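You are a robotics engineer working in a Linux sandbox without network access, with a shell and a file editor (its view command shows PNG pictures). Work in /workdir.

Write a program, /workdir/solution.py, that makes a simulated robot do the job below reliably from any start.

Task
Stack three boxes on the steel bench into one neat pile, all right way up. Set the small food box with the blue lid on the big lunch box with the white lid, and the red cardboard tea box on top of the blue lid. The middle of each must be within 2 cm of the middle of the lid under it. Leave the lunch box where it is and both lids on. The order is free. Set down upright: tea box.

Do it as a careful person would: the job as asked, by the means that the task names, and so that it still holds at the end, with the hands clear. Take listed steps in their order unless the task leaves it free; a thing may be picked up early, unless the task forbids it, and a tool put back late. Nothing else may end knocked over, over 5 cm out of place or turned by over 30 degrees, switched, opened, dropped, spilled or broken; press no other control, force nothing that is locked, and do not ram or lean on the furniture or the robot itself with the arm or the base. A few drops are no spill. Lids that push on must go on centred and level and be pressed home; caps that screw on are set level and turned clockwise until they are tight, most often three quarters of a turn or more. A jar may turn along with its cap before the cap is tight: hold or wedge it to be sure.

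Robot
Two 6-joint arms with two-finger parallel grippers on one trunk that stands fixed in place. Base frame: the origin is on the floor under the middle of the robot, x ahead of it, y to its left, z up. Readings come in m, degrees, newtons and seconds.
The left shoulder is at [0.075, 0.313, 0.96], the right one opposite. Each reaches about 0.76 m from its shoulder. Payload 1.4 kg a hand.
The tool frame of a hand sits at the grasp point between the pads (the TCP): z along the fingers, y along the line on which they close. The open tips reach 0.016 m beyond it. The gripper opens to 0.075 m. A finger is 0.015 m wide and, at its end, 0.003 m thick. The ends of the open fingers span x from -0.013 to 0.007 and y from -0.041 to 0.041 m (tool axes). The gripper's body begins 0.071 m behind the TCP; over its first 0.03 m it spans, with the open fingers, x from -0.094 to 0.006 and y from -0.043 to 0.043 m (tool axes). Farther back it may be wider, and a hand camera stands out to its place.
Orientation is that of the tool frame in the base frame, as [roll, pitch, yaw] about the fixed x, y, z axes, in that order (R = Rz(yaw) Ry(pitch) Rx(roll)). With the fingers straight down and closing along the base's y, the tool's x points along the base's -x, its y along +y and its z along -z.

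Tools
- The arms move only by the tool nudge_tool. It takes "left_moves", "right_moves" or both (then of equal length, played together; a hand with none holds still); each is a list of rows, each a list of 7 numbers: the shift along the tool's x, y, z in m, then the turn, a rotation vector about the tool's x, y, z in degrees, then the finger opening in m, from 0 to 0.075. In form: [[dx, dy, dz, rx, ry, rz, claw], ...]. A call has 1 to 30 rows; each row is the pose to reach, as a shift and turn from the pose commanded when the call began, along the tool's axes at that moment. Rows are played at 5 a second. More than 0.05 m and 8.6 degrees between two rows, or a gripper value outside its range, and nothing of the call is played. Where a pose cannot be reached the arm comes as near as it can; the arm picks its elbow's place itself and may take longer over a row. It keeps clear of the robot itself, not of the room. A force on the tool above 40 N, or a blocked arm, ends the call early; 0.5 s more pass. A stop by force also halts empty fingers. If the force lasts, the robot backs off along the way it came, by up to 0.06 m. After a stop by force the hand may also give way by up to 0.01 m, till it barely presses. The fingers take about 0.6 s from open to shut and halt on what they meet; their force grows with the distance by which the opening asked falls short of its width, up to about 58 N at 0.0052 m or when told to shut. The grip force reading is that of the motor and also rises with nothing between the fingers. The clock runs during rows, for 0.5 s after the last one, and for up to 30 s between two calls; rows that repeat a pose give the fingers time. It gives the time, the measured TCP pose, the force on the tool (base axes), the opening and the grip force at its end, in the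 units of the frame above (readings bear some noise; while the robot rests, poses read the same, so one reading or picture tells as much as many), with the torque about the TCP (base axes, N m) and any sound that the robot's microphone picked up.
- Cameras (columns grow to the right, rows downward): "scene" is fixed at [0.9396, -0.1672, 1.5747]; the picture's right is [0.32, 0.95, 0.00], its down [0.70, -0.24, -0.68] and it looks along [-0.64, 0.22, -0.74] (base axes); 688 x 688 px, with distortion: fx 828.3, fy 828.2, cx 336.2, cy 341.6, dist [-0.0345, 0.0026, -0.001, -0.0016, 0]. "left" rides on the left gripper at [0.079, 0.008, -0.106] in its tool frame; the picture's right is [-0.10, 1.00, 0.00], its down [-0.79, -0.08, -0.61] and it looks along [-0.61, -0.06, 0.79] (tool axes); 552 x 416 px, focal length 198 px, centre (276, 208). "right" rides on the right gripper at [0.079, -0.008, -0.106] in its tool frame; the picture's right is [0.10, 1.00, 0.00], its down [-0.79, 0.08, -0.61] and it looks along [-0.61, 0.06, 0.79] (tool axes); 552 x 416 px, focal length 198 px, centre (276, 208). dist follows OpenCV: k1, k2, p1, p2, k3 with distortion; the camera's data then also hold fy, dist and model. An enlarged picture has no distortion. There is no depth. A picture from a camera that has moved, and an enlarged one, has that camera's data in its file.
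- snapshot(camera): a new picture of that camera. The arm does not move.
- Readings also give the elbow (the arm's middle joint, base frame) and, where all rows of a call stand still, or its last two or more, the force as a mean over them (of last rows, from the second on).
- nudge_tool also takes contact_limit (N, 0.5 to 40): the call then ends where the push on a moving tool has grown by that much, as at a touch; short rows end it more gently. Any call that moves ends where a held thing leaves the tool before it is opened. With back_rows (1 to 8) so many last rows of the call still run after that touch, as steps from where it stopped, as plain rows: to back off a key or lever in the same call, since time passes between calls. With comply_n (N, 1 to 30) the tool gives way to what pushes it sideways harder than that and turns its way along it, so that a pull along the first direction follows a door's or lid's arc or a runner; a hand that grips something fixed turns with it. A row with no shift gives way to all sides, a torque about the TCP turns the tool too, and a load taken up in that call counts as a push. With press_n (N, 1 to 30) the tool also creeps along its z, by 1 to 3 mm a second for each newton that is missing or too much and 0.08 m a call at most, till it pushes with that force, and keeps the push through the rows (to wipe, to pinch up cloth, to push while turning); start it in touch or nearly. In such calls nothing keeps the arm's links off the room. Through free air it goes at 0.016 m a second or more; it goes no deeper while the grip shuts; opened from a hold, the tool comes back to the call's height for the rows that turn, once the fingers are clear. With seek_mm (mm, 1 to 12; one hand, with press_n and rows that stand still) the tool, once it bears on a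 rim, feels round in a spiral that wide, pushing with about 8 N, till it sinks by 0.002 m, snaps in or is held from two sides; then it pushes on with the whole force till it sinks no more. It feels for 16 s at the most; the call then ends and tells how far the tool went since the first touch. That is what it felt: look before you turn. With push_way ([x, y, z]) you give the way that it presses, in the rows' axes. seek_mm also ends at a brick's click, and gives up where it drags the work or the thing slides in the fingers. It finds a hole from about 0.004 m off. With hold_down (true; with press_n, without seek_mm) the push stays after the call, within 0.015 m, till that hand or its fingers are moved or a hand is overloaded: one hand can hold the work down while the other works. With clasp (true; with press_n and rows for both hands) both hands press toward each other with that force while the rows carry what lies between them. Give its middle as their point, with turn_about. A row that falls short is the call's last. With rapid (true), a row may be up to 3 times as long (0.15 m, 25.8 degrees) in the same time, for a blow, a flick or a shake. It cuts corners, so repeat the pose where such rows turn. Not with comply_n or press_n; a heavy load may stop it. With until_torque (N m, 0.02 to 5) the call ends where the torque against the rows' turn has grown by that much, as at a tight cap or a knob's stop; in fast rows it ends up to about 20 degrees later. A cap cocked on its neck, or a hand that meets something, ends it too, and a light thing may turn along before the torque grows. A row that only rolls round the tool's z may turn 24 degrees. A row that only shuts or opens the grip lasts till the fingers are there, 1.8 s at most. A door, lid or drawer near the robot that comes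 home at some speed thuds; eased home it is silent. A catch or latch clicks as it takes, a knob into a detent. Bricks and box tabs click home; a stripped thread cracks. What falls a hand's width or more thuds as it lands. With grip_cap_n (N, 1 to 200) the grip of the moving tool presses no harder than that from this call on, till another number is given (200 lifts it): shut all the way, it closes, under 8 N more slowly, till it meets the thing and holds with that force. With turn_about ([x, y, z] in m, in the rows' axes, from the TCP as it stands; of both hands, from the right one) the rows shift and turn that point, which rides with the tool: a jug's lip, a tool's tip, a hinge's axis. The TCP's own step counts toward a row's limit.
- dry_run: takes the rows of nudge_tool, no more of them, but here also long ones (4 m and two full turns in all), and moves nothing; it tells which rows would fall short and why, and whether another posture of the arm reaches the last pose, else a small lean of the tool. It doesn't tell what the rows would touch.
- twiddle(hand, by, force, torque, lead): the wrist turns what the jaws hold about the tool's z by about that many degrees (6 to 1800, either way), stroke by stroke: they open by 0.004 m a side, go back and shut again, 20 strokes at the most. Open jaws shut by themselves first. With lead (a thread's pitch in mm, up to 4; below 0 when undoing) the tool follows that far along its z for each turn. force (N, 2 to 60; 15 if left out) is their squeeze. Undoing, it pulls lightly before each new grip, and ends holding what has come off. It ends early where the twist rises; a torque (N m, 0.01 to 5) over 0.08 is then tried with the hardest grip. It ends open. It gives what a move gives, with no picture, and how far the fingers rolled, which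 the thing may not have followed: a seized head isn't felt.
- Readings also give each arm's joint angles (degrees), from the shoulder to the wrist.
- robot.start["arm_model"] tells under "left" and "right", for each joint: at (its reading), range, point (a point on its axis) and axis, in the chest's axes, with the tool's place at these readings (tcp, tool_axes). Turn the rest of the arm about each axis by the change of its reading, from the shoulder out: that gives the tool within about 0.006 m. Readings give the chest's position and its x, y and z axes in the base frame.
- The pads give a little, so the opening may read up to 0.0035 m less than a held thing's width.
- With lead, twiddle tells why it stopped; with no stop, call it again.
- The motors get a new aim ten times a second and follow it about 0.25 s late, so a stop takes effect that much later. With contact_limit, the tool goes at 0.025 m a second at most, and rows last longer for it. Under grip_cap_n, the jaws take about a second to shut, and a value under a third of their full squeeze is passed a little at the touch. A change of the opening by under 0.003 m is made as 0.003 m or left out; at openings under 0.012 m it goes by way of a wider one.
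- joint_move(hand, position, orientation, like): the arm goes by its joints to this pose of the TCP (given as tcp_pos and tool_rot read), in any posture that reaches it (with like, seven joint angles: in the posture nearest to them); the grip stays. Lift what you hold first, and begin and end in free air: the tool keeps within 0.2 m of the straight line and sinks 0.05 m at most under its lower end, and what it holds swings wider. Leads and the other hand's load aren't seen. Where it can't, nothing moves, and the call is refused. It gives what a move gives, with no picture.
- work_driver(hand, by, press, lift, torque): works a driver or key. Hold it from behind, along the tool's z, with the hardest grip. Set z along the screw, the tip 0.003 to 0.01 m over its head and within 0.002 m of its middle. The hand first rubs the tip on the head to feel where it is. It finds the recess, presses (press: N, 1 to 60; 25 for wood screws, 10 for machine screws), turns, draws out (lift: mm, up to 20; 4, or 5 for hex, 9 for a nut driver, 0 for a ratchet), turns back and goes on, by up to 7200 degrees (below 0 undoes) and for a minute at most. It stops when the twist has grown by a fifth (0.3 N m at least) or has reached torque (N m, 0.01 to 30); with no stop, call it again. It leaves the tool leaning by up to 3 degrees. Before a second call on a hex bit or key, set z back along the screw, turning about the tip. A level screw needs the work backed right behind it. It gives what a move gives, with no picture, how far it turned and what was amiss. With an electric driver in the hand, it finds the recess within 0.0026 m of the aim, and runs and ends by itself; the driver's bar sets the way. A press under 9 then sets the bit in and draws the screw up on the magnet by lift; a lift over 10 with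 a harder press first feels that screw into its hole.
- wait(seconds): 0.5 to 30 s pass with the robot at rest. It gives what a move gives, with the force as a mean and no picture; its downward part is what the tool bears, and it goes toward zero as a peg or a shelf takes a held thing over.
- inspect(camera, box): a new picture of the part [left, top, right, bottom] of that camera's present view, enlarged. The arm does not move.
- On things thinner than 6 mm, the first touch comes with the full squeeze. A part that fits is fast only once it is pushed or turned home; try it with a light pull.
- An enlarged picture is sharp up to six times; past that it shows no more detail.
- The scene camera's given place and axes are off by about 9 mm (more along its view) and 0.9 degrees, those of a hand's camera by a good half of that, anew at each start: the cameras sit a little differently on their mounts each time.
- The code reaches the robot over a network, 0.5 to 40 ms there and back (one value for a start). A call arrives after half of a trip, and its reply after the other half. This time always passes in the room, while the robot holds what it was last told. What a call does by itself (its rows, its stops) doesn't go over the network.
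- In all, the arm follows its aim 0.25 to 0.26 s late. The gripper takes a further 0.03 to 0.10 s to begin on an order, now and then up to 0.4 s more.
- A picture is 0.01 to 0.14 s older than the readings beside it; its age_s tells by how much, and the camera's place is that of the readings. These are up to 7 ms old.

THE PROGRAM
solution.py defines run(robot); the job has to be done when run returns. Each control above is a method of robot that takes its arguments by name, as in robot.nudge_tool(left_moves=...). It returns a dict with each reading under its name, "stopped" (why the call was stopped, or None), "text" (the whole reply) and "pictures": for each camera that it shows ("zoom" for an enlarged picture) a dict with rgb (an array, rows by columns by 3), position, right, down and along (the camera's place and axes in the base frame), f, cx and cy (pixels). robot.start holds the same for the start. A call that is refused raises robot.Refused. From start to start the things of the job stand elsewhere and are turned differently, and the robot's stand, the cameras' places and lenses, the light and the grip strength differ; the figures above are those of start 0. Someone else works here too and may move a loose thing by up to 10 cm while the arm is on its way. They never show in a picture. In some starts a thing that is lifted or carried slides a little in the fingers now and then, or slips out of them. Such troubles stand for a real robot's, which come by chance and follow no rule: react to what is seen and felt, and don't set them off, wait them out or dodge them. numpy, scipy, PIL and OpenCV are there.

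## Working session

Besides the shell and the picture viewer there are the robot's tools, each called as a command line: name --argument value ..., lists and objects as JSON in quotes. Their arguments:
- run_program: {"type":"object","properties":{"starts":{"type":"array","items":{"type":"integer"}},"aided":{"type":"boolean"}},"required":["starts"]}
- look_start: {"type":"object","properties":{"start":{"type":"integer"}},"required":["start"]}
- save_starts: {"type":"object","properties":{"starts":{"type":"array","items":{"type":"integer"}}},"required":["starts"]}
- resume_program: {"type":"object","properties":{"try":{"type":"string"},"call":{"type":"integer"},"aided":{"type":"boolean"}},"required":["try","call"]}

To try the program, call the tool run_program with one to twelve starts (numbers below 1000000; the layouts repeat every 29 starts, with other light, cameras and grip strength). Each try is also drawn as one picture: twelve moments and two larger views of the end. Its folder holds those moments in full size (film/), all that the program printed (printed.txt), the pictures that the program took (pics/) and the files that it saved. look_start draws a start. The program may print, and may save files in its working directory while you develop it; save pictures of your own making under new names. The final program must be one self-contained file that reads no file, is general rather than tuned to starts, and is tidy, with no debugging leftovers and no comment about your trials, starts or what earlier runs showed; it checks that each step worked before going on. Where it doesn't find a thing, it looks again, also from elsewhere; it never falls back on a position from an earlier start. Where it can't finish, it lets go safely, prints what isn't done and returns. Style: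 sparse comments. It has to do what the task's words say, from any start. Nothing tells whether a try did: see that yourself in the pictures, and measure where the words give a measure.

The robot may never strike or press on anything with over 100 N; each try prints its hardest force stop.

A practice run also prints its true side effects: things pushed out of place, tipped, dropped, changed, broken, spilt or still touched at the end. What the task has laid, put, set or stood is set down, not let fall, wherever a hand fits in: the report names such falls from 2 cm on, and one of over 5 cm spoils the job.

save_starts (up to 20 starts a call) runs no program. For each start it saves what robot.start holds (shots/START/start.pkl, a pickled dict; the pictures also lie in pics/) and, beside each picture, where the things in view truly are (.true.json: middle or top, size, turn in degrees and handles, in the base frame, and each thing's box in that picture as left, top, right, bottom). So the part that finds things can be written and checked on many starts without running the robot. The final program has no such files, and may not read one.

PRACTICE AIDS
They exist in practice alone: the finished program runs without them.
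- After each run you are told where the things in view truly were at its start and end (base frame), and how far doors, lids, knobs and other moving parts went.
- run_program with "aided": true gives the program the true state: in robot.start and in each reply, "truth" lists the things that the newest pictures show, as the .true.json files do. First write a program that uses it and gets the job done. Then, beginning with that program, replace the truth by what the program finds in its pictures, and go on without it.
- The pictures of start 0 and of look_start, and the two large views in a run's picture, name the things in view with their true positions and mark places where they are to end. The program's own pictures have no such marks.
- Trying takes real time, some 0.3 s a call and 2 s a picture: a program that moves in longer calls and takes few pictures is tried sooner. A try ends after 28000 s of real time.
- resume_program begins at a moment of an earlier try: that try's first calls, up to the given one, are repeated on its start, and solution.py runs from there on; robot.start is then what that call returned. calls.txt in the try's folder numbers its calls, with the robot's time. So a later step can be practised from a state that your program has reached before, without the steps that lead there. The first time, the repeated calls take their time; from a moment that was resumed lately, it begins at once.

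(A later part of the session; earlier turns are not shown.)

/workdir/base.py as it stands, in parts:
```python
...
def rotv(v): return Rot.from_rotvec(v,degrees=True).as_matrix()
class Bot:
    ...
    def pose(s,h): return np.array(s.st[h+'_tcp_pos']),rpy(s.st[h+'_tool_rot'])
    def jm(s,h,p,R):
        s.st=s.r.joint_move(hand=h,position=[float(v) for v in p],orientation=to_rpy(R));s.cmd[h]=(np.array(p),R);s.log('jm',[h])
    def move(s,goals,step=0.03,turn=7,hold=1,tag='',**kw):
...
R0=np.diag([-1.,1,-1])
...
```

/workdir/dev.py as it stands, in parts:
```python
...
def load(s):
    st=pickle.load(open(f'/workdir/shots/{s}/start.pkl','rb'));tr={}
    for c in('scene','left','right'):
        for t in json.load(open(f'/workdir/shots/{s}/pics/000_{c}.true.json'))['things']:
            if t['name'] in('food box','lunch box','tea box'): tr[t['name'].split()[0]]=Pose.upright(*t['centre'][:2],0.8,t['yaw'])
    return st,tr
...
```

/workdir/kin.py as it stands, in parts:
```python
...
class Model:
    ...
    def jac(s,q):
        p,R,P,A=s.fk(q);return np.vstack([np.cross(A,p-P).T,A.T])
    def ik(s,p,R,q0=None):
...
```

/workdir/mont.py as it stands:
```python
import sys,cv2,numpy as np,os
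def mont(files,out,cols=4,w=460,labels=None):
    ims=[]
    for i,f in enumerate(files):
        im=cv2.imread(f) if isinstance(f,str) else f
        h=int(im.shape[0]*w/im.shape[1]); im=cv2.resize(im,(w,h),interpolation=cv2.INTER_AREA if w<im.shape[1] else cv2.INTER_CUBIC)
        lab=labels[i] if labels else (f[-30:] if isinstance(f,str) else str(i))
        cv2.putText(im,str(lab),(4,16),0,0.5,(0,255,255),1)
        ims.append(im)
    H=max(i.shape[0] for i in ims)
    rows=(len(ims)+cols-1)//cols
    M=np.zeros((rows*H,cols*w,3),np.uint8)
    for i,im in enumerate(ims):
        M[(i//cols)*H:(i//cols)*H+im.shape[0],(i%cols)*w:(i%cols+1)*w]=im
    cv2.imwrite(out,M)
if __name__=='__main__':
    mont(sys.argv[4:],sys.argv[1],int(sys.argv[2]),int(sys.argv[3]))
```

View /workdir/v/a.png

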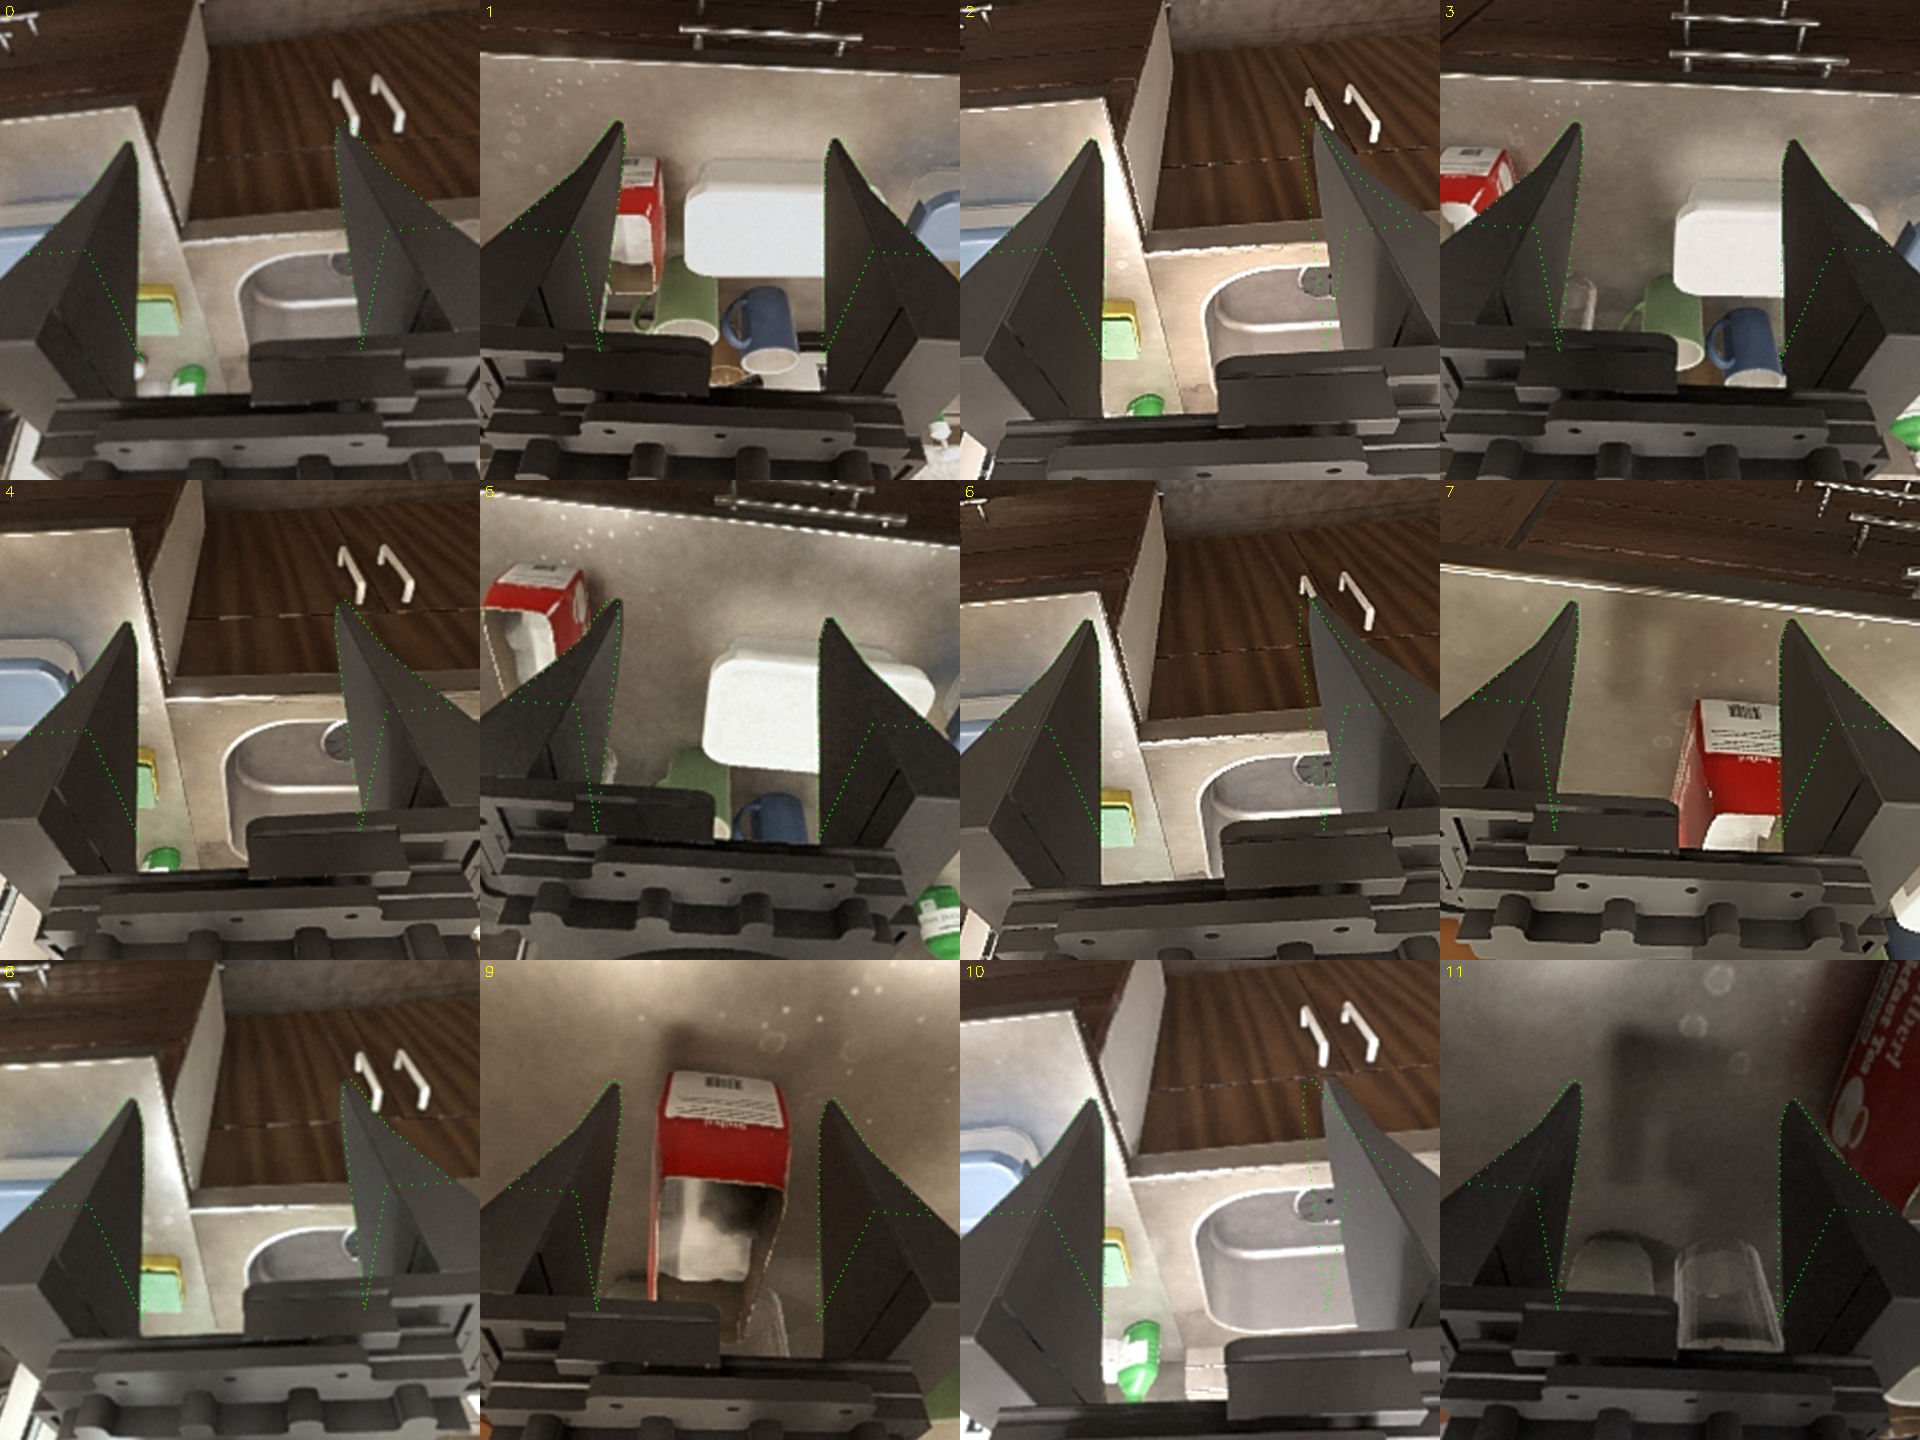

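```bash
cd /workdir && cat > t7.py <<'E'
import pickle,json,glob,builtins,numpy as np
from kin import *
print=builtins.print
X=[];Y=[];tags=[]
for d in sorted(glob.glob('runs/*')):
    try: L=[json.loads(l) for l in open(d+'/rec.jsonl')]
    except: continue
    st=pickle.load(open('shots/%s/start.pkl'%d.split('start')[1],'rb'))
    M={h:Model(st,h) for h in('left','right')}
    for r in L:
        m=M[r['h']];q=np.array(r['q'])[m.J];J=m.jac(q)
        q1,e1=m.ik(np.array(r['p']),np.array(r['R']),q);q2,e2=m.ik(np.array(r['cp']),np.array(r['cR']),q)
        if max(e1,e2)>1e-3: continue
        X.append(np.radians(q2-q1));Y.append(-J.T@np.r_[r['F'],r['T']]);tags.append((d,r['tag'],r['h']))
X=np.array(X);Y=np.array(Y)
print(len(X))
for j in range(6):
    A=np.c_[X[:,j],np.ones(len(X))];c=np.linalg.lstsq(A,Y[:,j],rcond=None)[0]
    print(j,c,np.std(A@c-Y[:,j]),np.std(Y[:,j]))
for t,x,y in zip(tags,X,Y):
    if t[0].endswith('009_start5') and t[2]=='right': print(t[1:],np.round(np.degrees(x),2),np.round(y,2))
E
python3 t7.py
```

```text
66
0 [72.6888  0.127 ] 0.30045443432117636 0.391390177236478
1 [32.5993  0.1198] 0.6043733053692066 0.6990137751479089
2 [94.7866  0.0844] 0.5283456319199162 0.9893861274460175
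3 [-20.1888   0.0552] 0.5498859345908713 0.5710666968130199
4 [ 9.7729 -0.0502] 0.16097811989259317 0.17234134936387185
5 [14.7084  0.0033] 0.0721565132393661 0.1001880216673139
('up', 'right') [-0.02 -0.1  -0.66  0.36 -0.   -0.02] [-0.27 -0.41 -0.8  -0.49  0.14 -0.04]
('jm', 'right') [-0.17 -0.45  0.44 -0.22  0.26 -0.03] [-0.17 -0.19 -0.45 -0.33  0.14  0.09]
('pre', 'right') [-0.19  0.47  0.72 -0.68  0.05 -0.09] [-0.26  0.93  0.8   0.31  0.09 -0.04]
('pre', 'right') [ 0.31  0.48  0.24 -0.12  0.29  0.25] [ 0.7   0.94  1.    0.45 -0.19  0.02]
('down', 'right') [ 0.14  0.75  0.2  -0.28  0.25  0.33] [-0.17  0.76  0.28  0.03  0.06  0.01]
('in', 'right') [ 0.21  0.82 -0.67  0.39  0.35  0.38] [ 0.63 -0.18 -1.4  -0.88 -0.15  0.19]
('in', 'right') [ 0.38  0.75 -0.71  0.12  0.24  0.45] [ 0.7  -0.55 -1.55 -0.9  -0.16  0.21]
('in', 'right') [ 0.67  0.85 -1.05 -0.33 -0.41  0.66] [ 1.14 -0.24 -1.62 -1.05 -0.33  0.27]
('lift', 'right') [ 0.29 -0.77 -0.68 -0.11 -0.55  0.58] [ 0.17 -0.98 -0.66 -0.26 -0.07  0.11]
('lift', 'right') [ 0.3  -0.76 -0.76  0.53 -0.31  0.46] [ 0.36 -1.26 -0.79 -0.22 -0.16  0.12]
('carry', 'right') [-0.03 -0.73  0.36 -0.38 -0.19 -0.16] [-0.44  0.05  1.34  0.94  0.05 -0.14]
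('carry', 'right') [-0.05 -0.51  0.29  0.13 -0.16 -0.14] [ 0.03  0.26  1.43  0.94 -0.09 -0.1 ]
('lower', 'right') [-0.05  0.5   0.41 -0.53 -0.18 -0.14] [-0.07  0.92  0.97  0.37  0.05 -0.06]
('lower', 'right') [-0.06  0.41  0.38 -0.42 -0.19 -0.15] [ 0.46  0.52  0.52  0.16 -0.15 -0.05]
('lower', 'right') [-0.07  0.55  0.36 -0.53 -0.19 -0.15] [-0.25  1.03  0.93  0.29  0.19 -0.15]
('free', 'right') [-0.1  -0.66  0.62  0.32 -0.25 -0.23] [-0.08 -0.19  0.77  0.61 -0.07 -0.05]
('up', 'right') [-0.36 -0.46 -0.66  0.45 -0.35 -0.36] [-0.25 -0.71 -0.83 -0.29  0.   -0.03]
```

```bash
cd /workdir && for d in runs/00[3-8]*; do echo "== $d"; ls $d | tr '\n' ' '; echo; wc -l < $d/calls.txt; cut -c1-150 $d/calls.txt | awk 'NR<=3'; (cat $d/log.txt 2>/dev/null || cat $d/printed.txt) | cut -c1-170 | awk 'NR%4==1' | head -12; done
```

```text
== runs/003_start0
film film.png pics printed.txt solution.py 
['Refused', 'start']
      ~~~~~~~~~~~~~~^^^^^^^
== runs/004_start0
calls.txt film film.png pics printed.txt solution.py 
7
1 0.1 s inspect
2 0.1 s inspect
3 1.1 s joint_move
[{'name': 'food box', 'centre': [0.48, 0.22, 0.83], 'size': [0.162, 0.09, 0.061], 'yaw': -90.0, 'tilt': 0, 'foot_top_z': [0.8, 0.861]}, {'name': 'lid', 'centre': [0.49, -
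left_tool_rot: [179.7, 0.1, 127.2]
left_finger_force: 0.0
right_tool_rot: [-179.3, -0.1, -179.8]
right_finger_force: 0.1
chest axes: [[1.0, -0.0001, 0.0], [0.0001, 1.0, 0.0], [0.0, 0.0, 1.0]]
left_wrist_force: [0.2, 0.4, 2.2]
left_joint angles: [-13.1, 27.6, 0.0, 99.0, 52.7, 89.9, -66.2]
right_wrist_force: [-0.8, 0.4, 0.2]
right_joint angles: [40.1, 9.5, 0.0, 82.8, 88.3, 90.5, 39.8]
chest axes: [[1.0, 0.0, 0.0], [0.0, 1.0, 0.0], [0.0, 0.0, 1.0]] dict_keys([])
== runs/005_start0
film film.png pics printed.txt solution.py 
Traceback (most recent call last):
  File "solution.py", line 9, in go
== runs/006_start0
calls.txt film film.png pics printed.txt solution.py 
11
1 3.6 s nudge_tool
2 4.9 s nudge_tool
3 4.9 s snapshot
         l 3.6 [0.4489, 0.3719, 0.9011] [179.7, 29.8, 90.1] F [-6.3, -0.9, -1.1] w 0.075 0.0 q [-17, 34, 0, 79, 76, 62, -109] 
         l 11.8 [0.387, 0.2703, 0.8375] [-179.5, 53.8, -179.7] F [-0.5, 1.0, 2.9] w 0.075 0.0 q [8, 0, 0, 160, -33, 96, 5] 
== runs/007_start5
calls.txt film film.png pics printed.txt solution.py 
31
1 3.8 s nudge_tool
2 4.9 s nudge_tool
3 5.0 s snapshot
pre      l 3.8 [0.4306, 0.3037, 0.9551] [-142.3, 23.1, -163.1] F [-0.2, 0.9, 1.3] w 0.06 0.0 q [-16, 11, 0, 106, 40, 52, 0] 
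down     l 6.7 [0.4275, 0.294, 0.867] [-141.4, 22.1, -163.1] F [0.2, 1.3, 1.1] w 0.06 0.0 q [-15, 18, 0, 119, 20, 52, 2] 
in       r 8.1 [0.4324, 0.1563, 0.8761] [139.5, 23.2, 162.1] F [-3.5, -4.2, 5.9] w 0.0598 0.1 q [47, 43, 0, 83, 9, 90, 56] 
sq       l 10.5 [0.4294, 0.2838, 0.8608] [-143.4, 23.0, -162.9] F [3.2, 3.7, -1.3] w 0.0602 0.9 q [-13, 17, 0, 121, 15, 55, 5] 
sq       l 12.4 [0.4317, 0.2827, 0.8601] [-144.6, 23.9, -162.7] F [2.7, 5.8, -0.7] w 0.0604 2.0 q [-12, 17, 0, 122, 14, 57, 6] 
lift     r 14.0 [0.4275, 0.1577, 0.8722] [146.3, 22.0, 163.6] F [-5.4, -8.3, 1.1] w 0.0602 1.3 q [48, 46, 0, 74, 21, 93, 57] 
   T food box [0.423, 0.223, 0.876] y-94.0 t26 | lid [0.441, -0.009, 0.861] y-88.0 t0 | lid [0.422, 0.21, 0.902] y-94.0 t26 | lunch box [0.441, -0.009, 0.831] y-88.0 t0
carry    l 22.4 [0.4335, 0.0431, 0.9582] [-142.2, 22.6, -163.4] F [-5.4, 3.2, -0.5] w 0.06 0.1 q [26, 13, 0, 106, 20, 76, 40] 
lower    r 23.9 [0.4336, -0.0642, 0.9013] [146.1, 21.3, 164.2] F [-0.1, 0.5, 1.9] w 0.06 0.1 q [24, 17, 0, 112, 14, 76, 38] 
   T food box [0.424, 0.197, 0.83] y-96.0 t0 | lid [0.44, -0.024, 0.861] y-87.0 t0 | lid [0.424, 0.197, 0.859] y-96.0 t0 | lunch box [0.44, -0.024, 0.831] y-87.0 t0
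== runs/008_start24
calls.txt film film.png log.txt pics printed.txt solution.py 
17
1 1.4 s nudge_tool
2 5.1 s nudge_tool
3 6.0 s nudge_tool
         r 1.4 [0.396, -0.3029, 0.9587] [-179.7, -0.8, -179.9] F [0.6, 0.0, -0.9] w 0.075 0.0 q [0, 25, 0, 79, 77, 90, 0] 
A        r 7.6 [0.4199, -0.0997, 1.0388] [113.5, 49.0, 115.8] F [-1.0, -0.2, 1.4] w 0.0 42.5 q [36, -15, 0, 137, -15, 117, 46] 
B        r 13.4 [0.4208, -0.0999, 1.0403] [-108.8, 36.9, -93.7] F [0.2, -0.1, 1.1] w 0.0745 0.0 q [46, -7, 0, 131, -16, 127, -40] 
POSE [[0.4203, -0.0997, 1.0397], [[-0.05040932635446155, -0.28618981387554193, 0.9568460117753392], [-0.8012332982900334, 0.5835373214534831, 0.1323230750178102], [-0.596bash: runs/003_start0/calls.txt: No such file or directory
cut: runs/003_start0/calls.txt: No such file or directory
bash: runs/005_start0/calls.txt: No such file or directory
cut: runs/005_start0/calls.txt: No such file or directory
```

```bash
cd /workdir && python3 - <<'E'
import pickle
st=pickle.load(open('shots/0/start.pkl','rb'))
for h in('left',):
    for k,v in st['arm_model'][h].items(): print(k,v)
E
cat shots/0/pics/000_scene.true.json | head -c 2500; ls v | tr '\n' ' '
```

```text
at [-39.86, 5.12, 0.0, 87.74, 86.67, 90.6, -39.71]
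range [[-148.0, 173.0], [-88.0, 118.0], [0.0, 0.0], [2.0, 175.0], [-88.0, 88.0], [2.0, 178.0], [-118.0, 118.0]]
point [[0.06, 0.3, -0.0409], [0.0754, 0.3128, 0.0], [0.0754, 0.3128, 0.0], [0.0934, 0.3279, 0.2629], [0.2836, 0.4866, 0.3106], [0.3143, 0.5124, 0.237], [0.284, 0.4875, 0.2013]]
axis [[0.0, 0.0, -1.0], [-0.6409, 0.7676, 0.0], [0.0, 0.0, 0.0], [-0.6409, 0.7676, 0.0], [-0.6409, 0.7676, 0.0], [0.7676, 0.6409, 0.0081], [0.0005, -0.0133, 0.9999]]
slides [False, False, False, False, False, False, False]
tcp [0.2399, 0.4891, 0.0704]
tool_axes [[-1.0, -0.0026, 0.0005], [-0.0026, 0.9999, 0.0133], [-0.0005, 0.0133, -0.9999]]
{"time_s": 0.0, "things": [{"name": "food box", "centre": [0.48, 0.22, 0.83], "size": [0.162, 0.09, 0.061], "yaw": -90.0, "tilt": 0, "foot_top_z": [0.8, 0.861], "box": [446, 439, 579, 481]}, {"name": "lid", "centre": [0.49, -0.01, 0.861], "size": [0.2, 0.135, 0.017], "yaw": -90.0, "tilt": 0, "foot_top_z": [0.853, 0.87], "box": [218, 407, 431, 562]}, {"name": "tea box", "centre": [0.509, -0.169, 0.839], "size": [0.14, 0.066, 0.078], "yaw": 0.0, "tilt": 0, "foot_top_z": [0.8, 0.878], "box": [132, 471, 230, 638]}, {"name": "lid", "centre": [0.48, 0.22, 0.859], "size": [0.17, 0.098, 0.017], "yaw": -90.0, "tilt": 0, "foot_top_z": [0.851, 0.868], "box": [437, 364, 600, 467]}, {"name": "lunch box", "centre": [0.49, -0.01, 0.831], "size": [0.192, 0.127, 0.063], "yaw": -90.0, "tilt": 0, "foot_top_z": [0.8, 0.863], "box": [254, 516, 414, 573]}, {"name": "mug", "centre": [0.65, -0.125, 0.847], "size": [0.116, 0.078, 0.095], "yaw": -70.0, "tilt": 0, "foot_top_z": [0.8, 0.895], "handles": [[0.668, -0.176, 0.855]], "box": [232, 589, 296, 616]}]}a.png m1.png m2.png 
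```

```bash
cd /workdir && ls runs/006_start0/pics runs/004_start0/pics | grep png | tr '\n' ' '; python3 - <<'E'
from mont import mont
import glob
f=[x for x in sorted(glob.glob('runs/006_start0/pics/*.png')) if '/000_' not in x]
mont(f[:6],'v/a.png',3,640)
E
```

```text
000_left.png 000_right.png 000_scene.png 001_zoom.png 002_zoom.png 004_left.png 006_left.png 007_scene.png 000_left.png 000_right.png 000_scene.png 003_left.png 004_zoom.png 010_left.png 011_zoom.png 012_zoom.png 
```

View /workdir/v/a.png

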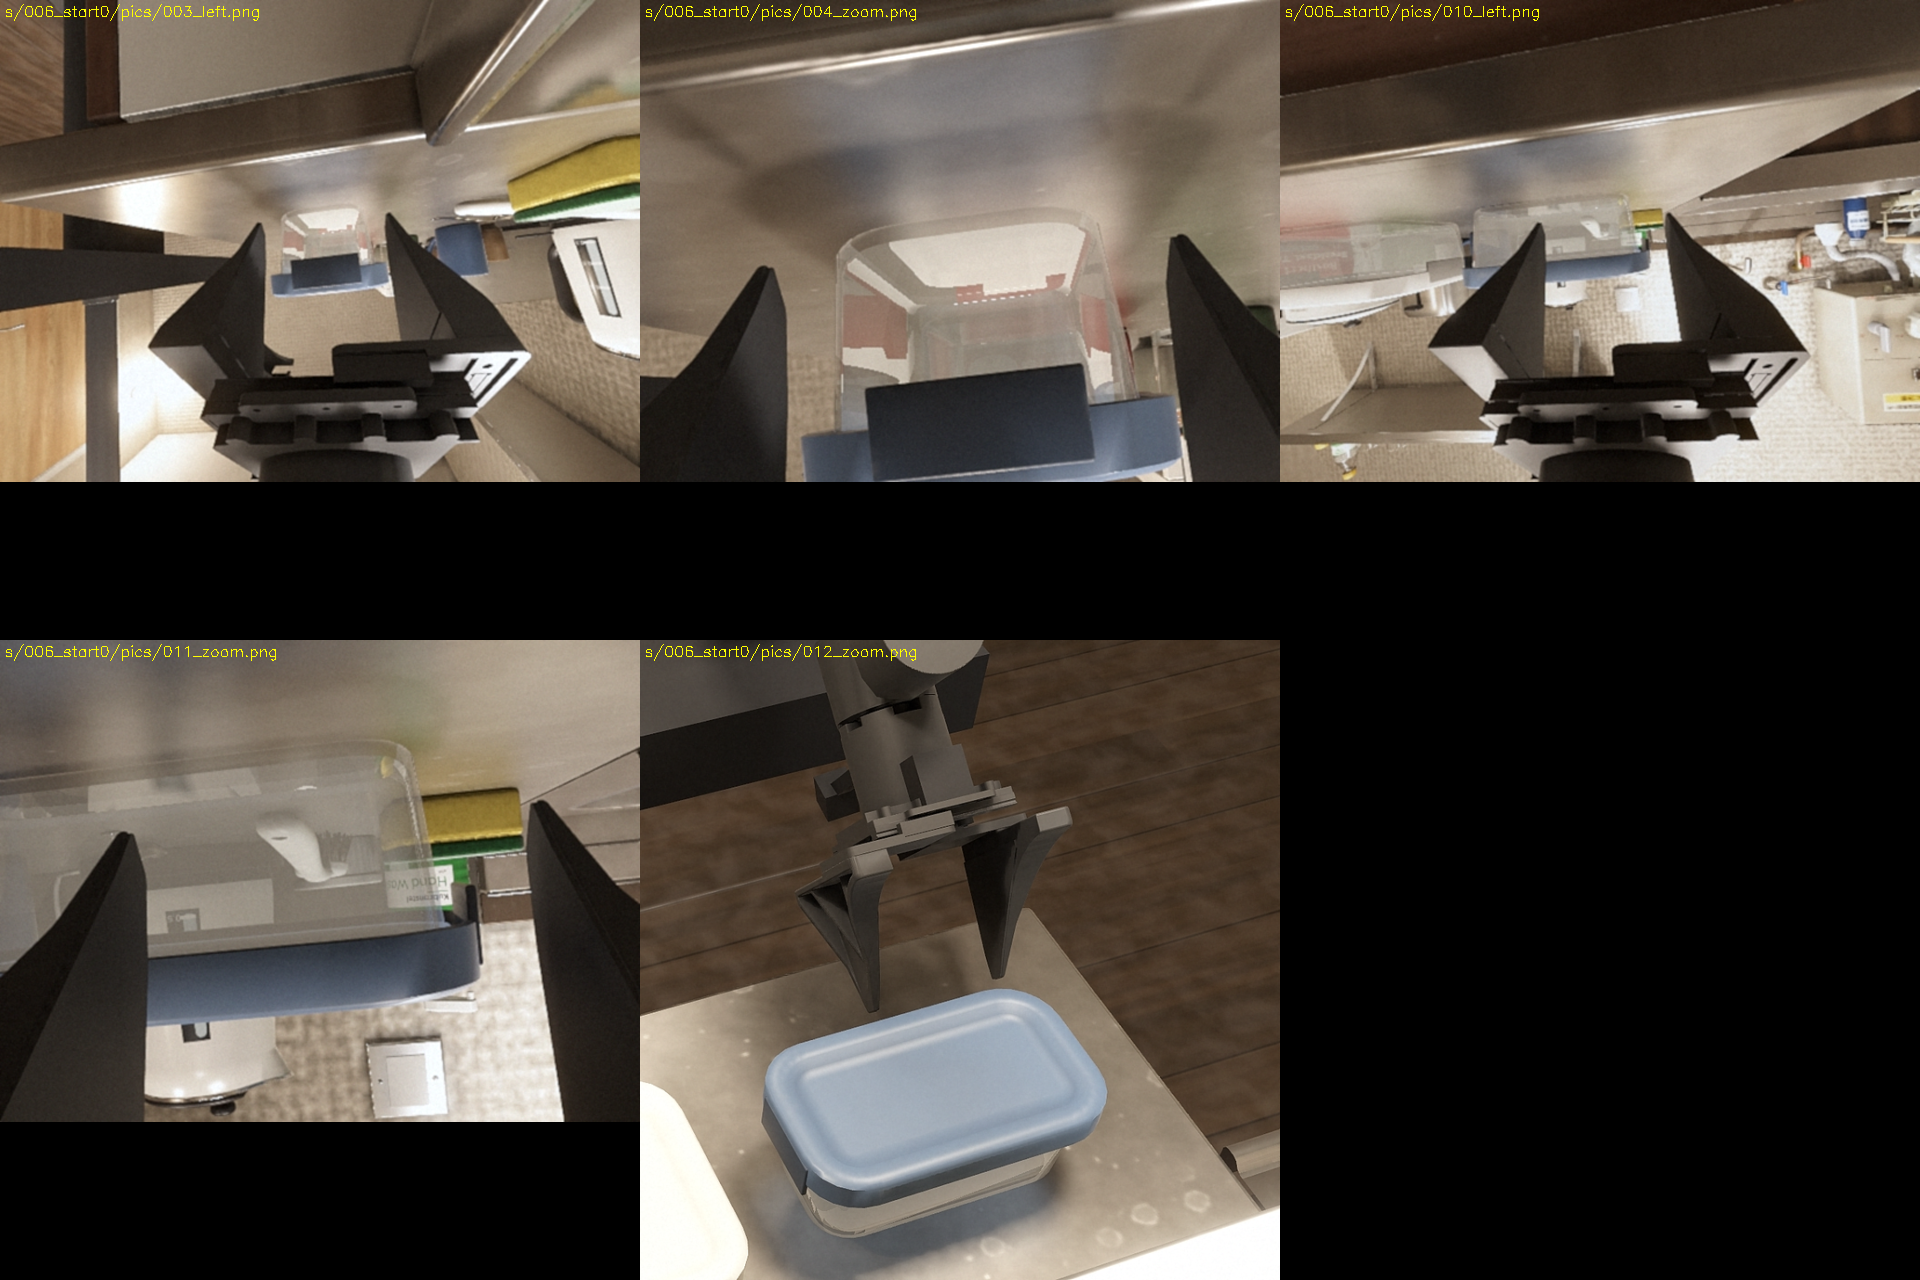

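```bash
cd /workdir && cat > t8.py <<'E'
import pickle,numpy as np,itertools,builtins
from kin import *
print=builtins.print
st=pickle.load(open('shots/0/start.pkl','rb'))
M=Model(st,'left')
def ori(az,dip,g): return rotv([0,0,az])@rotv([0,-(90-dip),0])@R0@rotv([0,0,g])
for g in(90,-90): print(g,ori(0,0,g))
def ik(p,R):
    best=None
    for q0 in([0,0,140,-40,90,0],[10,30,100,-30,90,0]):
        q,e=M.ik(p,R,q0)
        if best is None or e<best[1]: best=q,e
    return best
for fx,fy in[(0.43,0.27),(0.43,0.17),(0.53,0.27),(0.53,0.17),(0.40,0.33)]:
  print(fx,fy)
  for az in(-15,-30,-45):
    for dip in(0,10,20):
        R=ori(az,dip,90)
        if R[1,0]>0: R=ori(az,dip,-90)
        o=[]
        for p in([fx-0.04,fy,0.86],[fx-0.07,fy+0.015,0.94],[fx-0.03,fy-0.23,0.94]):
            q,e=ik(np.array(p)-0.016*R[:,2],R);o.append('%s%s'%(np.round(q).astype(int),' ' if e<1e-3 else 'X%.0f'%(e*1000)))
        print('  ',az,dip,*o)
E
python3 t8.py
```

```text
90 [[-0.  0.  1.]
 [ 1.  0.  0.]
 [-0.  1. -0.]]
-90 [[-0. -0.  1.]
 [-1.  0.  0.]
 [-0. -1. -0.]]
0.43 0.27
   -15 0 [-22  69 175 -88  52  89]X295 [-29  29 175 -88  46  89]X111 [ 44  28 161 -88 119  90]X58
   -15 10 [-20  45 175 -88  56  83]X137 [-28  -7 175 -67  48  81]X24 [ 44  12 159 -69 118  95] 
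   -15 20 [-18  22 172 -81  59  78]  [-26 -26 170 -28  52  73]  [ 43   1 153 -41 116 100] 
   -30 0 [-28  57 166 -88  32  89]X182 [-35  26 171 -88  25  89]X71 [ 33  28 161 -88  93  90]X61
   -30 10 [-27  39 163 -88  35  75]X27 [-34   0 167 -55  28  70]  [ 33  12 159 -71  93  90] 
   -30 20 [-25  20 162 -59  40  64]  [-32 -13 159 -18  34  57]  [ 32   1 154 -45  92  91] 
   -45 0 [-29  54 150 -88  15  88]X89 [-36  28 159 -88   9  88]X23 [ 22  29 156 -88  67  90]X36
   -45 10 [-29  34 151 -63  19  59]  [-35   5 151 -20  14  45]  [ 23  15 154 -68  68  86] 
   -45 20 [-27  21 148 -29  27  44]  [-33  -1 143   8  23  32]  [ 23   5 149 -43  70  82] 
0.43 0.17
   -15 0 [ 13  79 175 -88  88  90]X399 [ 10  31 175 -88  85  90]X146 [ 57  34 141 -85 132  90] 
   -15 10 [ 14  47 175 -88  89  90]X179 [ 11 -12 175 -70  86  89]X62 [ 57  22 140 -59 131  99] 
   -15 20 [ 14  25 173 -88  89  90]X2 [ 11 -31 174 -32  86  89]  [ 56  15 135 -34 128 106] 
   -30 0 [ -1  62 175 -88  58  89]X273 [ -5  28 175 -88  55  89]X112 [ 48  33 145 -87 108  90] 
   -30 10 [  0  43 172 -88  61  84]X121 [ -4  -3 175 -71  56  83]X9 [ 48  21 143 -64 108  93] 
   -30 20 [  2  23 168 -79  64  80]  [ -3 -21 169 -34  59  78]  [ 48  13 139 -41 107  96] 
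   -45 0 [ -8  56 162 -88  37  89]X167 [-13  27 169 -88  32  89]X71 [ 40  33 143 -86  85  90] 
   -45 10 [ -7  39 160 -88  39  77]X21 [-12   3 166 -61  34  75]  [ 40  22 142 -64  85  89] 
   -45 20 [ -5  22 158 -61  44  68]  [-10 -10 159 -26  40  64]  [ 40  15 137 -42  85  88] 
0.53 0.27
   -15 0 [-13  54 153 -88  62  90]X141 [-18  28 160 -88  57  90]X48 [ 32  34 141 -85 107  90] 
   -15 10 [-12  41 151 -88  63  85]X14 [-17  12 158 -68  58  84]  [ 32  23 140 -63 106  93] 
   -15 20 [-12  28 150 -66  65  80]  [-16   1 152 -40  61  78]  [ 31  16 135 -40 105  96] 
   -30 0 [-19  54 140 -88  41  90]X70 [-23  31 149 -88  37  90]X11 [ 23  35 139 -84  83  90] 
   -30 10 [-18  41 142 -78  43  79]  [-23  17 148 -58  38  77]  [ 23  25 138 -62  83  89] 
   -30 20 [-17  30 140 -52  46  70]  [-22   8 142 -29  43  67]  [ 23  18 133 -40  84  88] 
   -45 0 [-21  56 128 -88  24  90]X21 [-26  35 138 -83  19  90]  [ 16  37 132 -80  61  90] 
   -45 10 [-21  42 130 -59  26  69]  [-25  22 135 -39  22  64]  [ 16  28 131 -58  62  85] 
   -45 20 [-20  33 127 -30  32  54]  [-24  16 127  -8  29  48]  [ 17  21 126 -35  64  80] 
0.53 0.17
   -15 0 [  9  53 156 -88  84  90]X169 [  6  28 163 -88  81  90]X65 [ 44  40 125 -75 119  90] 
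   -15 10 [  9  42 152 -88  84  89]X28 [  6  11 160 -72  81  88]  [ 44  32 124 -54 119  96] 
   -15 20 [  9  29 151 -69  84  88]  [  7   0 155 -45  82  87]  [ 44  26 119 -32 117 101] 
   -30 0 [  0  54 146 -88  60  90]X104 [ -3  30 155 -88  57  90]X32 [ 37  40 126 -76  97  90] 
   -30 10 [  0  42 146 -86  61  84]  [ -3  15 154 -67  58  84]  [ 37  32 125 -56  97  91] 
   -30 20 [  1  30 144 -62  63  79]  [ -2   5 148 -40  60  78]  [ 37  26 120 -36  97  92] 
   -45 0 [ -5  55 134 -88  40  90]X46 [ -8  33 145 -88  37  90]  [ 30  42 122 -73  75  90] 
   -45 10 [ -5  43 136 -73  41  78]  [ -8  19 144 -57  38  77]  [ 30  34 121 -54  76  87] 
   -45 20 [ -4  32 134 -48  45  69]  [ -7  11 138 -28  42  66]  [ 31  29 116 -34  77  85] 
0.4 0.33
   -15 0 [-43  64 175 -88  30  88]X236 [-52  26 175 -88  23  88]X82 [ 37  26 175 -88 112  90]X123
   -15 10 [-41  42 172 -88  35  75]X77 [-51  -9 173 -51  26  69]  [ 37   2 172 -74 111  94] 
   -15 20 [-39  17 171 -66  41  65]  [-49 -22 164 -12  33  55]  [ 36 -15 166 -40 110  97] 
   -30 0 [-45  56 159 -88  15  86]X124 [-52  25 165 -88   7  86]X30 [ 22  26 175 -88  82  90]X120
   -30 10 [-43  32 160 -71  19  60]  [-52  -1 156 -14  13  40]  [ 22   4 171 -75  82  89] 
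   -30 20 [-42  16 157 -34  27  44]  [-50  -7 148  12  22  28]  [ 23 -12 165 -42  83  87] 
   -45 0 [-43  49 148 -88   2  74]X9 [-50  41 116  88   5 -81]X64 [ 11  27 168 -88  56  90]X78
   -45 10 [-43  29 138  -1  10  14]  [-49  20 126  57  11 -24]  [ 11   7 165 -70  57  83] 
   -45 20 [-41  23 137   9  20  12]  [-48  11 128  49  20  -8]  [ 12  -6 159 -39  59  78] 
```

```bash
cd /workdir && cat > exp.py <<'E'
def run(robot):
    b=Bot(robot)
    b.move({'right':(b.pose('right')[0]*[1,1,0]+[0,0,1.05],)},tag='up')
    def ori(az,dip,g): return rotv([0,0,az])@rotv([0,-(90-dip),0])@R0@rotv([0,0,g])
    def look():
        tr={t['name']:t for t in robot.snapshot(camera='scene')['truth']}
        c=np.array(tr['food box']['centre']);L=np.array(tr['lunch box']['centre']);c[2]=L[2]=0.86
        print('   T',[(n,tr[n]['centre'],tr[n]['yaw'],tr[n]['tilt']) for n in('food box','lunch box') if n in tr])
        return c,L
    c,L=look()
    az,dip=(-30,18) if c[0]<0.46 else (-30,13)
    R=ori(az,dip,-90)
    def goal(c,out,up,w): return {'left':(c+[-0.049-out,0.0,up]-R@[0,0,0.016],R,w)}
    b.move({'left':(b.pose('left')[0]*[1,1,0]+[0,0,1.05],None,0.042)},tag='up')
    b.jm('left',*goal(c,0.025,0.09,0)['left'][:2])
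    robot.snapshot(camera='left')
    c,L=look()
    b.move(goal(c,0.025,-0.006,0.042),tag='down',step=0.02)
    robot.snapshot(camera='left')
    c,L=look()
    b.move(goal(c,-0.016,-0.006,0.042),tag='in',step=0.008)
    robot.snapshot(camera='left')
    look()
    b.move(goal(c,-0.016,-0.006,0.0),tag='grip',hold=6,grip_cap_n=25)
    robot.snapshot(camera='left')
    c,L=look()
    b.move(goal(c,-0.01,0.03,0.0),tag='lift',step=0.01);look()
    b.move(goal(c,-0.01,0.11,0.0),tag='lift',step=0.015);look()
    robot.snapshot(camera='left')
    b.move(goal(L,-0.01,0.11,0.0),tag='carry',step=0.02);look()
    robot.wait(seconds=10);look()
    robot.snapshot(camera='left');robot.snapshot(camera='right')
    b.move(goal(L,-0.01,0.064,0.0),tag='lower',step=0.005);look()
    b.move(goal(L,-0.01,0.064,0.04),tag='open',hold=4);look()
    b.move(goal(L,0.04,0.064,0.04),tag='free',step=0.01)
    b.move(goal(L,0.04,0.15,0.04),tag='up');look()
E
cat base.py exp.py > solution.py
```

```text
(no output)
```

run_program --starts '[0,5]' --aided true

```text
start 0: the program ran to its end; ended at 36 s after 33 calls; force stops 0; side effects: none; picture: runs/010_start0/film.png
truly, at the start (base frame, m): food box middle [0.48, 0.22, 0.83], turned -90.0 degrees; lid middle [0.49, -0.01, 0.861], turned -90.0 degrees; tea box middle [0.509, -0.169, 0.839], turned 0.0 degrees; lid middle [0.48, 0.22, 0.859], turned -90.0 degrees; lunch box middle [0.49, -0.01, 0.831], turned -90.0 degrees; mug middle [0.65, -0.125, 0.847], turned -70.0 degrees
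truly, at the end (base frame, m): food box middle [0.494, -0.008, 0.896], turned -89.0 degrees; lid middle [0.49, -0.01, 0.861], turned -90.0 degrees; tea box middle [0.509, -0.169, 0.839], turned 0.0 degrees; lid middle [0.494, -0.008, 0.925], turned -89.0 degrees; lunch box middle [0.49, -0.01, 0.831], turned -90.0 degrees; mug middle [0.65, -0.125, 0.847], turned -70.0 degrees; mug middle [0.71, -0.01, 0.847], turned -120.0 degrees; teaspoon middle [0.69, 0.13, 0.807], turned -10.0 degrees; tumbler middle [0.65, -0.25, 0.846], turned -90.0 degrees; top bench unit drawer middle [0.647, -0.022, 0.688], slid to 0.0 (shut 0.0, open 0.605)
truly, parts that move: top bench unit drawer slides from 0 (shut) to 605 (open) mm: 0 at the start, 0 to 0 on the way, 0 at the end; second bench unit drawer slides from 0 (shut) to 605 (open) mm: 0 at the start, 0 to 0 on the way, 0 at the end; toaster browning dial turns from 0 (shut) to 250 (open) degrees: 100 at the start, 100 to 100 on the way, 100 at the end

start 5: the program ran to its end; ended at 37 s after 33 calls; force stops 0; side effects: none; picture: runs/010_start5/film.png
truly, at the start (base frame, m): food box middle [0.43, 0.22, 0.83], turned -90.0 degrees; lid middle [0.44, -0.01, 0.861], turned -90.0 degrees; tea box middle [0.382, -0.176, 0.839], turned 0.0 degrees; lid middle [0.43, 0.22, 0.859], turned -90.0 degrees; handleless tea cup middle [0.585, -0.335, 0.839], turned -90.0 degrees; tumbler middle [0.6, -0.25, 0.846], turned -90.0 degrees; teapot lid middle [0.62, -0.458, 0.903], turned 80.0 degrees; mug middle [0.6, -0.125, 0.847], turned -70.0 degrees; teapot middle [0.62, -0.46, 0.847], turned 80.0 degrees; lunch box middle [0.44, -0.01, 0.831], turned -90.0 degrees; top bench unit drawer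 middle [0.597, -0.022, 0.688], slid to 0.0 (shut 0.0, open 0.605); mug middle [0.66, -0.01, 0.847], turned -120.0 degrees; measuring jug middle [0.8, -0.385, 0.862], turned 10.0 degrees; toaster lever middle [0.806, -0.21, 0.926], slid to -0.0 (shut 0.0, open 0.076); handleless tea cup middle [0.755, -0.055, 0.839], turned -90.0 degrees; toaster middle [0.837, -0.21, 0.895], turned -90.0 degrees
truly, at the end (base frame, m): food box middle [0.434, -0.014, 0.896], turned -95.0 degrees; lid middle [0.44, -0.01, 0.861], turned -90.0 degrees; tea box middle [0.382, -0.176, 0.839], turned 0.0 degrees; lid middle [0.434, -0.014, 0.925], turned -95.0 degrees; lunch box middle [0.44, -0.01, 0.831], turned -90.0 degrees; handleless tea cup middle [0.585, -0.335, 0.839], turned -90.0 degrees; tumbler middle [0.6, -0.25, 0.846], turned -90.0 degrees; mug middle [0.6, -0.125, 0.847], turned -70.0 degrees; teapot middle [0.62, -0.46, 0.847], turned 80.0 degrees; mug middle [0.66, -0.01, 0.847], turned -120.0 degrees; teaspoon middle [0.64, 0.13, 0.807], turned -10.0 degrees; toaster lever middle [0.806, -0.21, 0.926], slid to -0.0 (shut 0.0, open 0.076); measuring jug middle [0.8, -0.385, 0.862], turned 10.0 degrees
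truly, parts that move: top bench unit drawer slides from 0 (shut) to 605 (open) mm: 0 at the start, 0 to 0 on the way, 0 at the end; toaster lever slides from 0 (shut) to 76 (open) mm: -0 at the start, -0 to -0 on the way, -0 at the end; kettle switch turns from 0 (shut) to 14 (open) degrees: 0 at the start, 0 to 0 on the way, 0 at the end
```

```bash
cd /workdir && cut -c1-175 runs/010_start0/log.txt; cut -c1-175 runs/010_start5/log.txt | grep -A1 -E "grip|lift|lower|open|carry" | cut -c1-150; python3 - <<'E'
from mont import mont
import glob
f=[x for x in sorted(glob.glob('runs/010_start5/pics/*.png')) if '/000_' not in x]
l=[x for x in f if 'scene' not in x];s=[x for x in f if 'scene' in x]
mont(l+[s[4],s[7]],'v/a.png',3,640)
E
```

```text
up     r 0.8 [0.2529, -0.1029, 1.0305] lag [-0.1  0.  19.5] [0. 0. 0.] F [0.0, -0.6, 0.1] w 0.075 0.0 
   T [('food box', [0.48, 0.22, 0.83], -90.0, 0), ('lunch box', [0.49, -0.01, 0.831], -90.0, 0)]
up     l 2.0 [0.2393, 0.4886, 1.0344] lag [ 1.   0.7 15.6] [0. 0. 0.] F [-3.0, -2.0, -1.8] w 0.042 0.1 
jm     l 3.6 [0.3947, 0.2294, 0.9539] lag [-2.2 -1.6 -0.3] [-0.1  0.  -0.2] F [1.6, 0.9, 0.9] w 0.042 0.0 
   T [('food box', [0.48, 0.22, 0.83], -90.0, 0), ('lunch box', [0.49, -0.01, 0.831], -90.0, 0)]
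down   l 5.2 [0.3928, 0.2284, 0.87] lag [ -0.3  -0.6 -12.4] [-0.2 -0.7  0.2] F [-0.5, 0.0, 3.8] w 0.042 0.0 
   T [('food box', [0.48, 0.22, 0.83], -90.0, 0), ('lunch box', [0.49, -0.01, 0.831], -90.0, 0)]
in     l 7.2 [0.4332, 0.2284, 0.8712] lag [  0.3  -0.6 -13.6] [-0.5  0.2  0.6] F [-1.9, 0.9, 2.2] w 0.042 0.0 
   T [('food box', [0.485, 0.219, 0.83], -92.0, 0), ('lunch box', [0.49, -0.01, 0.831], -90.0, 0)]
grip   l 10.4 [0.4333, 0.2277, 0.8707] lag [  0.2   0.1 -13.1] [-0.1 -0.3  0.4] F [-1.1, 0.4, 0.5] w 0.0172 21.7 
   T [('food box', [0.488, 0.218, 0.837], -92.0, 5), ('lunch box', [0.49, -0.01, 0.831], -90.0, 0)]
lift   l 12.0 [0.4347, 0.2264, 0.8973] lag [ 0.8 -0.6 -3.7] [ 0.1 -1.9  0.3] F [1.0, 0.2, -3.7] w 0.0164 22.2 
   T [('food box', [0.486, 0.219, 0.857], -93.0, 11), ('lunch box', [0.49, -0.01, 0.831], -90.0, 0)]
lift   l 14.0 [0.4344, 0.2259, 0.9726] lag [ 1.1 -0.1  1. ] [ 0.1 -2.7  0. ] F [0.2, -0.4, -4.2] w 0.0164 21.7 
   T [('food box', [0.484, 0.218, 0.931], -93.0, 12), ('lunch box', [0.49, -0.01, 0.831], -90.0, 0)]
carry  l 17.2 [0.4338, 0.0008, 0.9719] lag [ 3.7 -3.   1.7] [-1.8 -2.1  0.6] F [-2.5, 2.4, -0.1] w 0.0164 21.3 
   T [('food box', [0.486, -0.004, 0.926], -94.0, 14), ('lunch box', [0.49, -0.01, 0.831], -90.0, 0)]
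   T [('food box', [0.486, -0.004, 0.927], -94.0, 14), ('lunch box', [0.49, -0.01, 0.831], -90.0, 0)]
lower  l 30.6 [0.4407, -0.004, 0.9492] lag [ -3.2   1.8 -21.6] [0.8 0.9 0.5] F [-0.3, 0.0, 3.6] w 0.0164 21.2 
   T [('food box', [0.495, -0.011, 0.908], -93.0, 10), ('lunch box', [0.49, -0.01, 0.831], -90.0, 0)]
open   l 32.4 [0.4398, -0.0027, 0.9413] lag [ -2.3   0.5 -13.7] [0.2 0.1 0.4] F [-0.2, -0.7, 0.9] w 0.0402 0.0 
   T [('food box', [0.494, -0.008, 0.896], -89.0, 0), ('lunch box', [0.49, -0.01, 0.831], -90.0, 0)]
free   l 34.2 [0.3887, -0.002, 0.9331] lag [-1.2 -0.2 -5.5] [-1.  -1.1  0.3] F [2.6, -1.3, -1.6] w 0.0402 0.0 
up     l 35.5 [0.3894, -0.0011, 1.0182] lag [-1.9 -1.1 -4.6] [-0.7 -0.9  0.3] F [0.9, -0.2, -3.4] w 0.0402 0.0 
   T [('food box', [0.494, -0.008, 0.896], -89.0, 0), ('lunch box', [0.49, -0.01, 0.831], -90.0, 0)]
grip   l 11.1 [0.3857, 0.2271, 0.8643] lag [-1.9  0.5 -5.4] [ 0.5  0.8 -0. ] F [-0.3, 0.4, -1.6] w 0.0183 24.3 
   T [('food box', [0.436, 0.219, 0.836], -94.0, 5), ('lunch box', [0.44, -0.01, 0.831], -90.0, 0)]
lift   l 12.8 [0.3814, 0.2264, 0.8894] lag [2.4 0.2 5.5] [ 0.5 -1.5 -0.2] F [-1.1, 1.1, 1.6] w 0.0164 22.1 
   T [('food box', [0.426, 0.221, 0.852], -95.0, 14), ('lunch box', [0.44, -0.01, 0.831], -90.0, 0)]
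lift   l 14.8 [0.3792, 0.2263, 0.9643] lag [ 4.6  0.3 10.6] [ 0.5 -1.9 -0.2] F [-0.9, 0.3, -2.5] w 0.0164 20.9 
   T [('food box', [0.423, 0.22, 0.926], -95.0, 15), ('lunch box', [0.44, -0.01, 0.831], -90.0, 0)]
carry  l 18.1 [0.3818, 0.002, 0.9612] lag [ 6.  -4.4 13.7] [-2.  -2.1  0.5] F [-1.1, 1.9, -0.1] w 0.0163 21.1 
   T [('food box', [0.425, -0.004, 0.921], -96.0, 17), ('lunch box', [0.44, -0.01, 0.831], -90.0, 0)]
--
lower  l 31.6 [0.391, -0.0055, 0.9423] lag [ -3.2   3.1 -13.4] [1.5 1.8 0.2] F [-0.2, 0.5, 3.4] w 0.0163 21.1 
   T [('food box', [0.436, -0.014, 0.907], -95.0, 11), ('lunch box', [0.44, -0.01, 0.831], -90.0, 0)]
open   l 33.4 [0.3897, -0.004, 0.9359] lag [-1.9  1.6 -7. ] [0.5 0.6 0.2] F [-0.3, -0.1, 1.4] w 0.0404 0.7 
   T [('food box', [0.435, -0.015, 0.897], -94.0, 2), ('lunch box', [0.44, -0.01, 0.831], -90.0, 0)]
```

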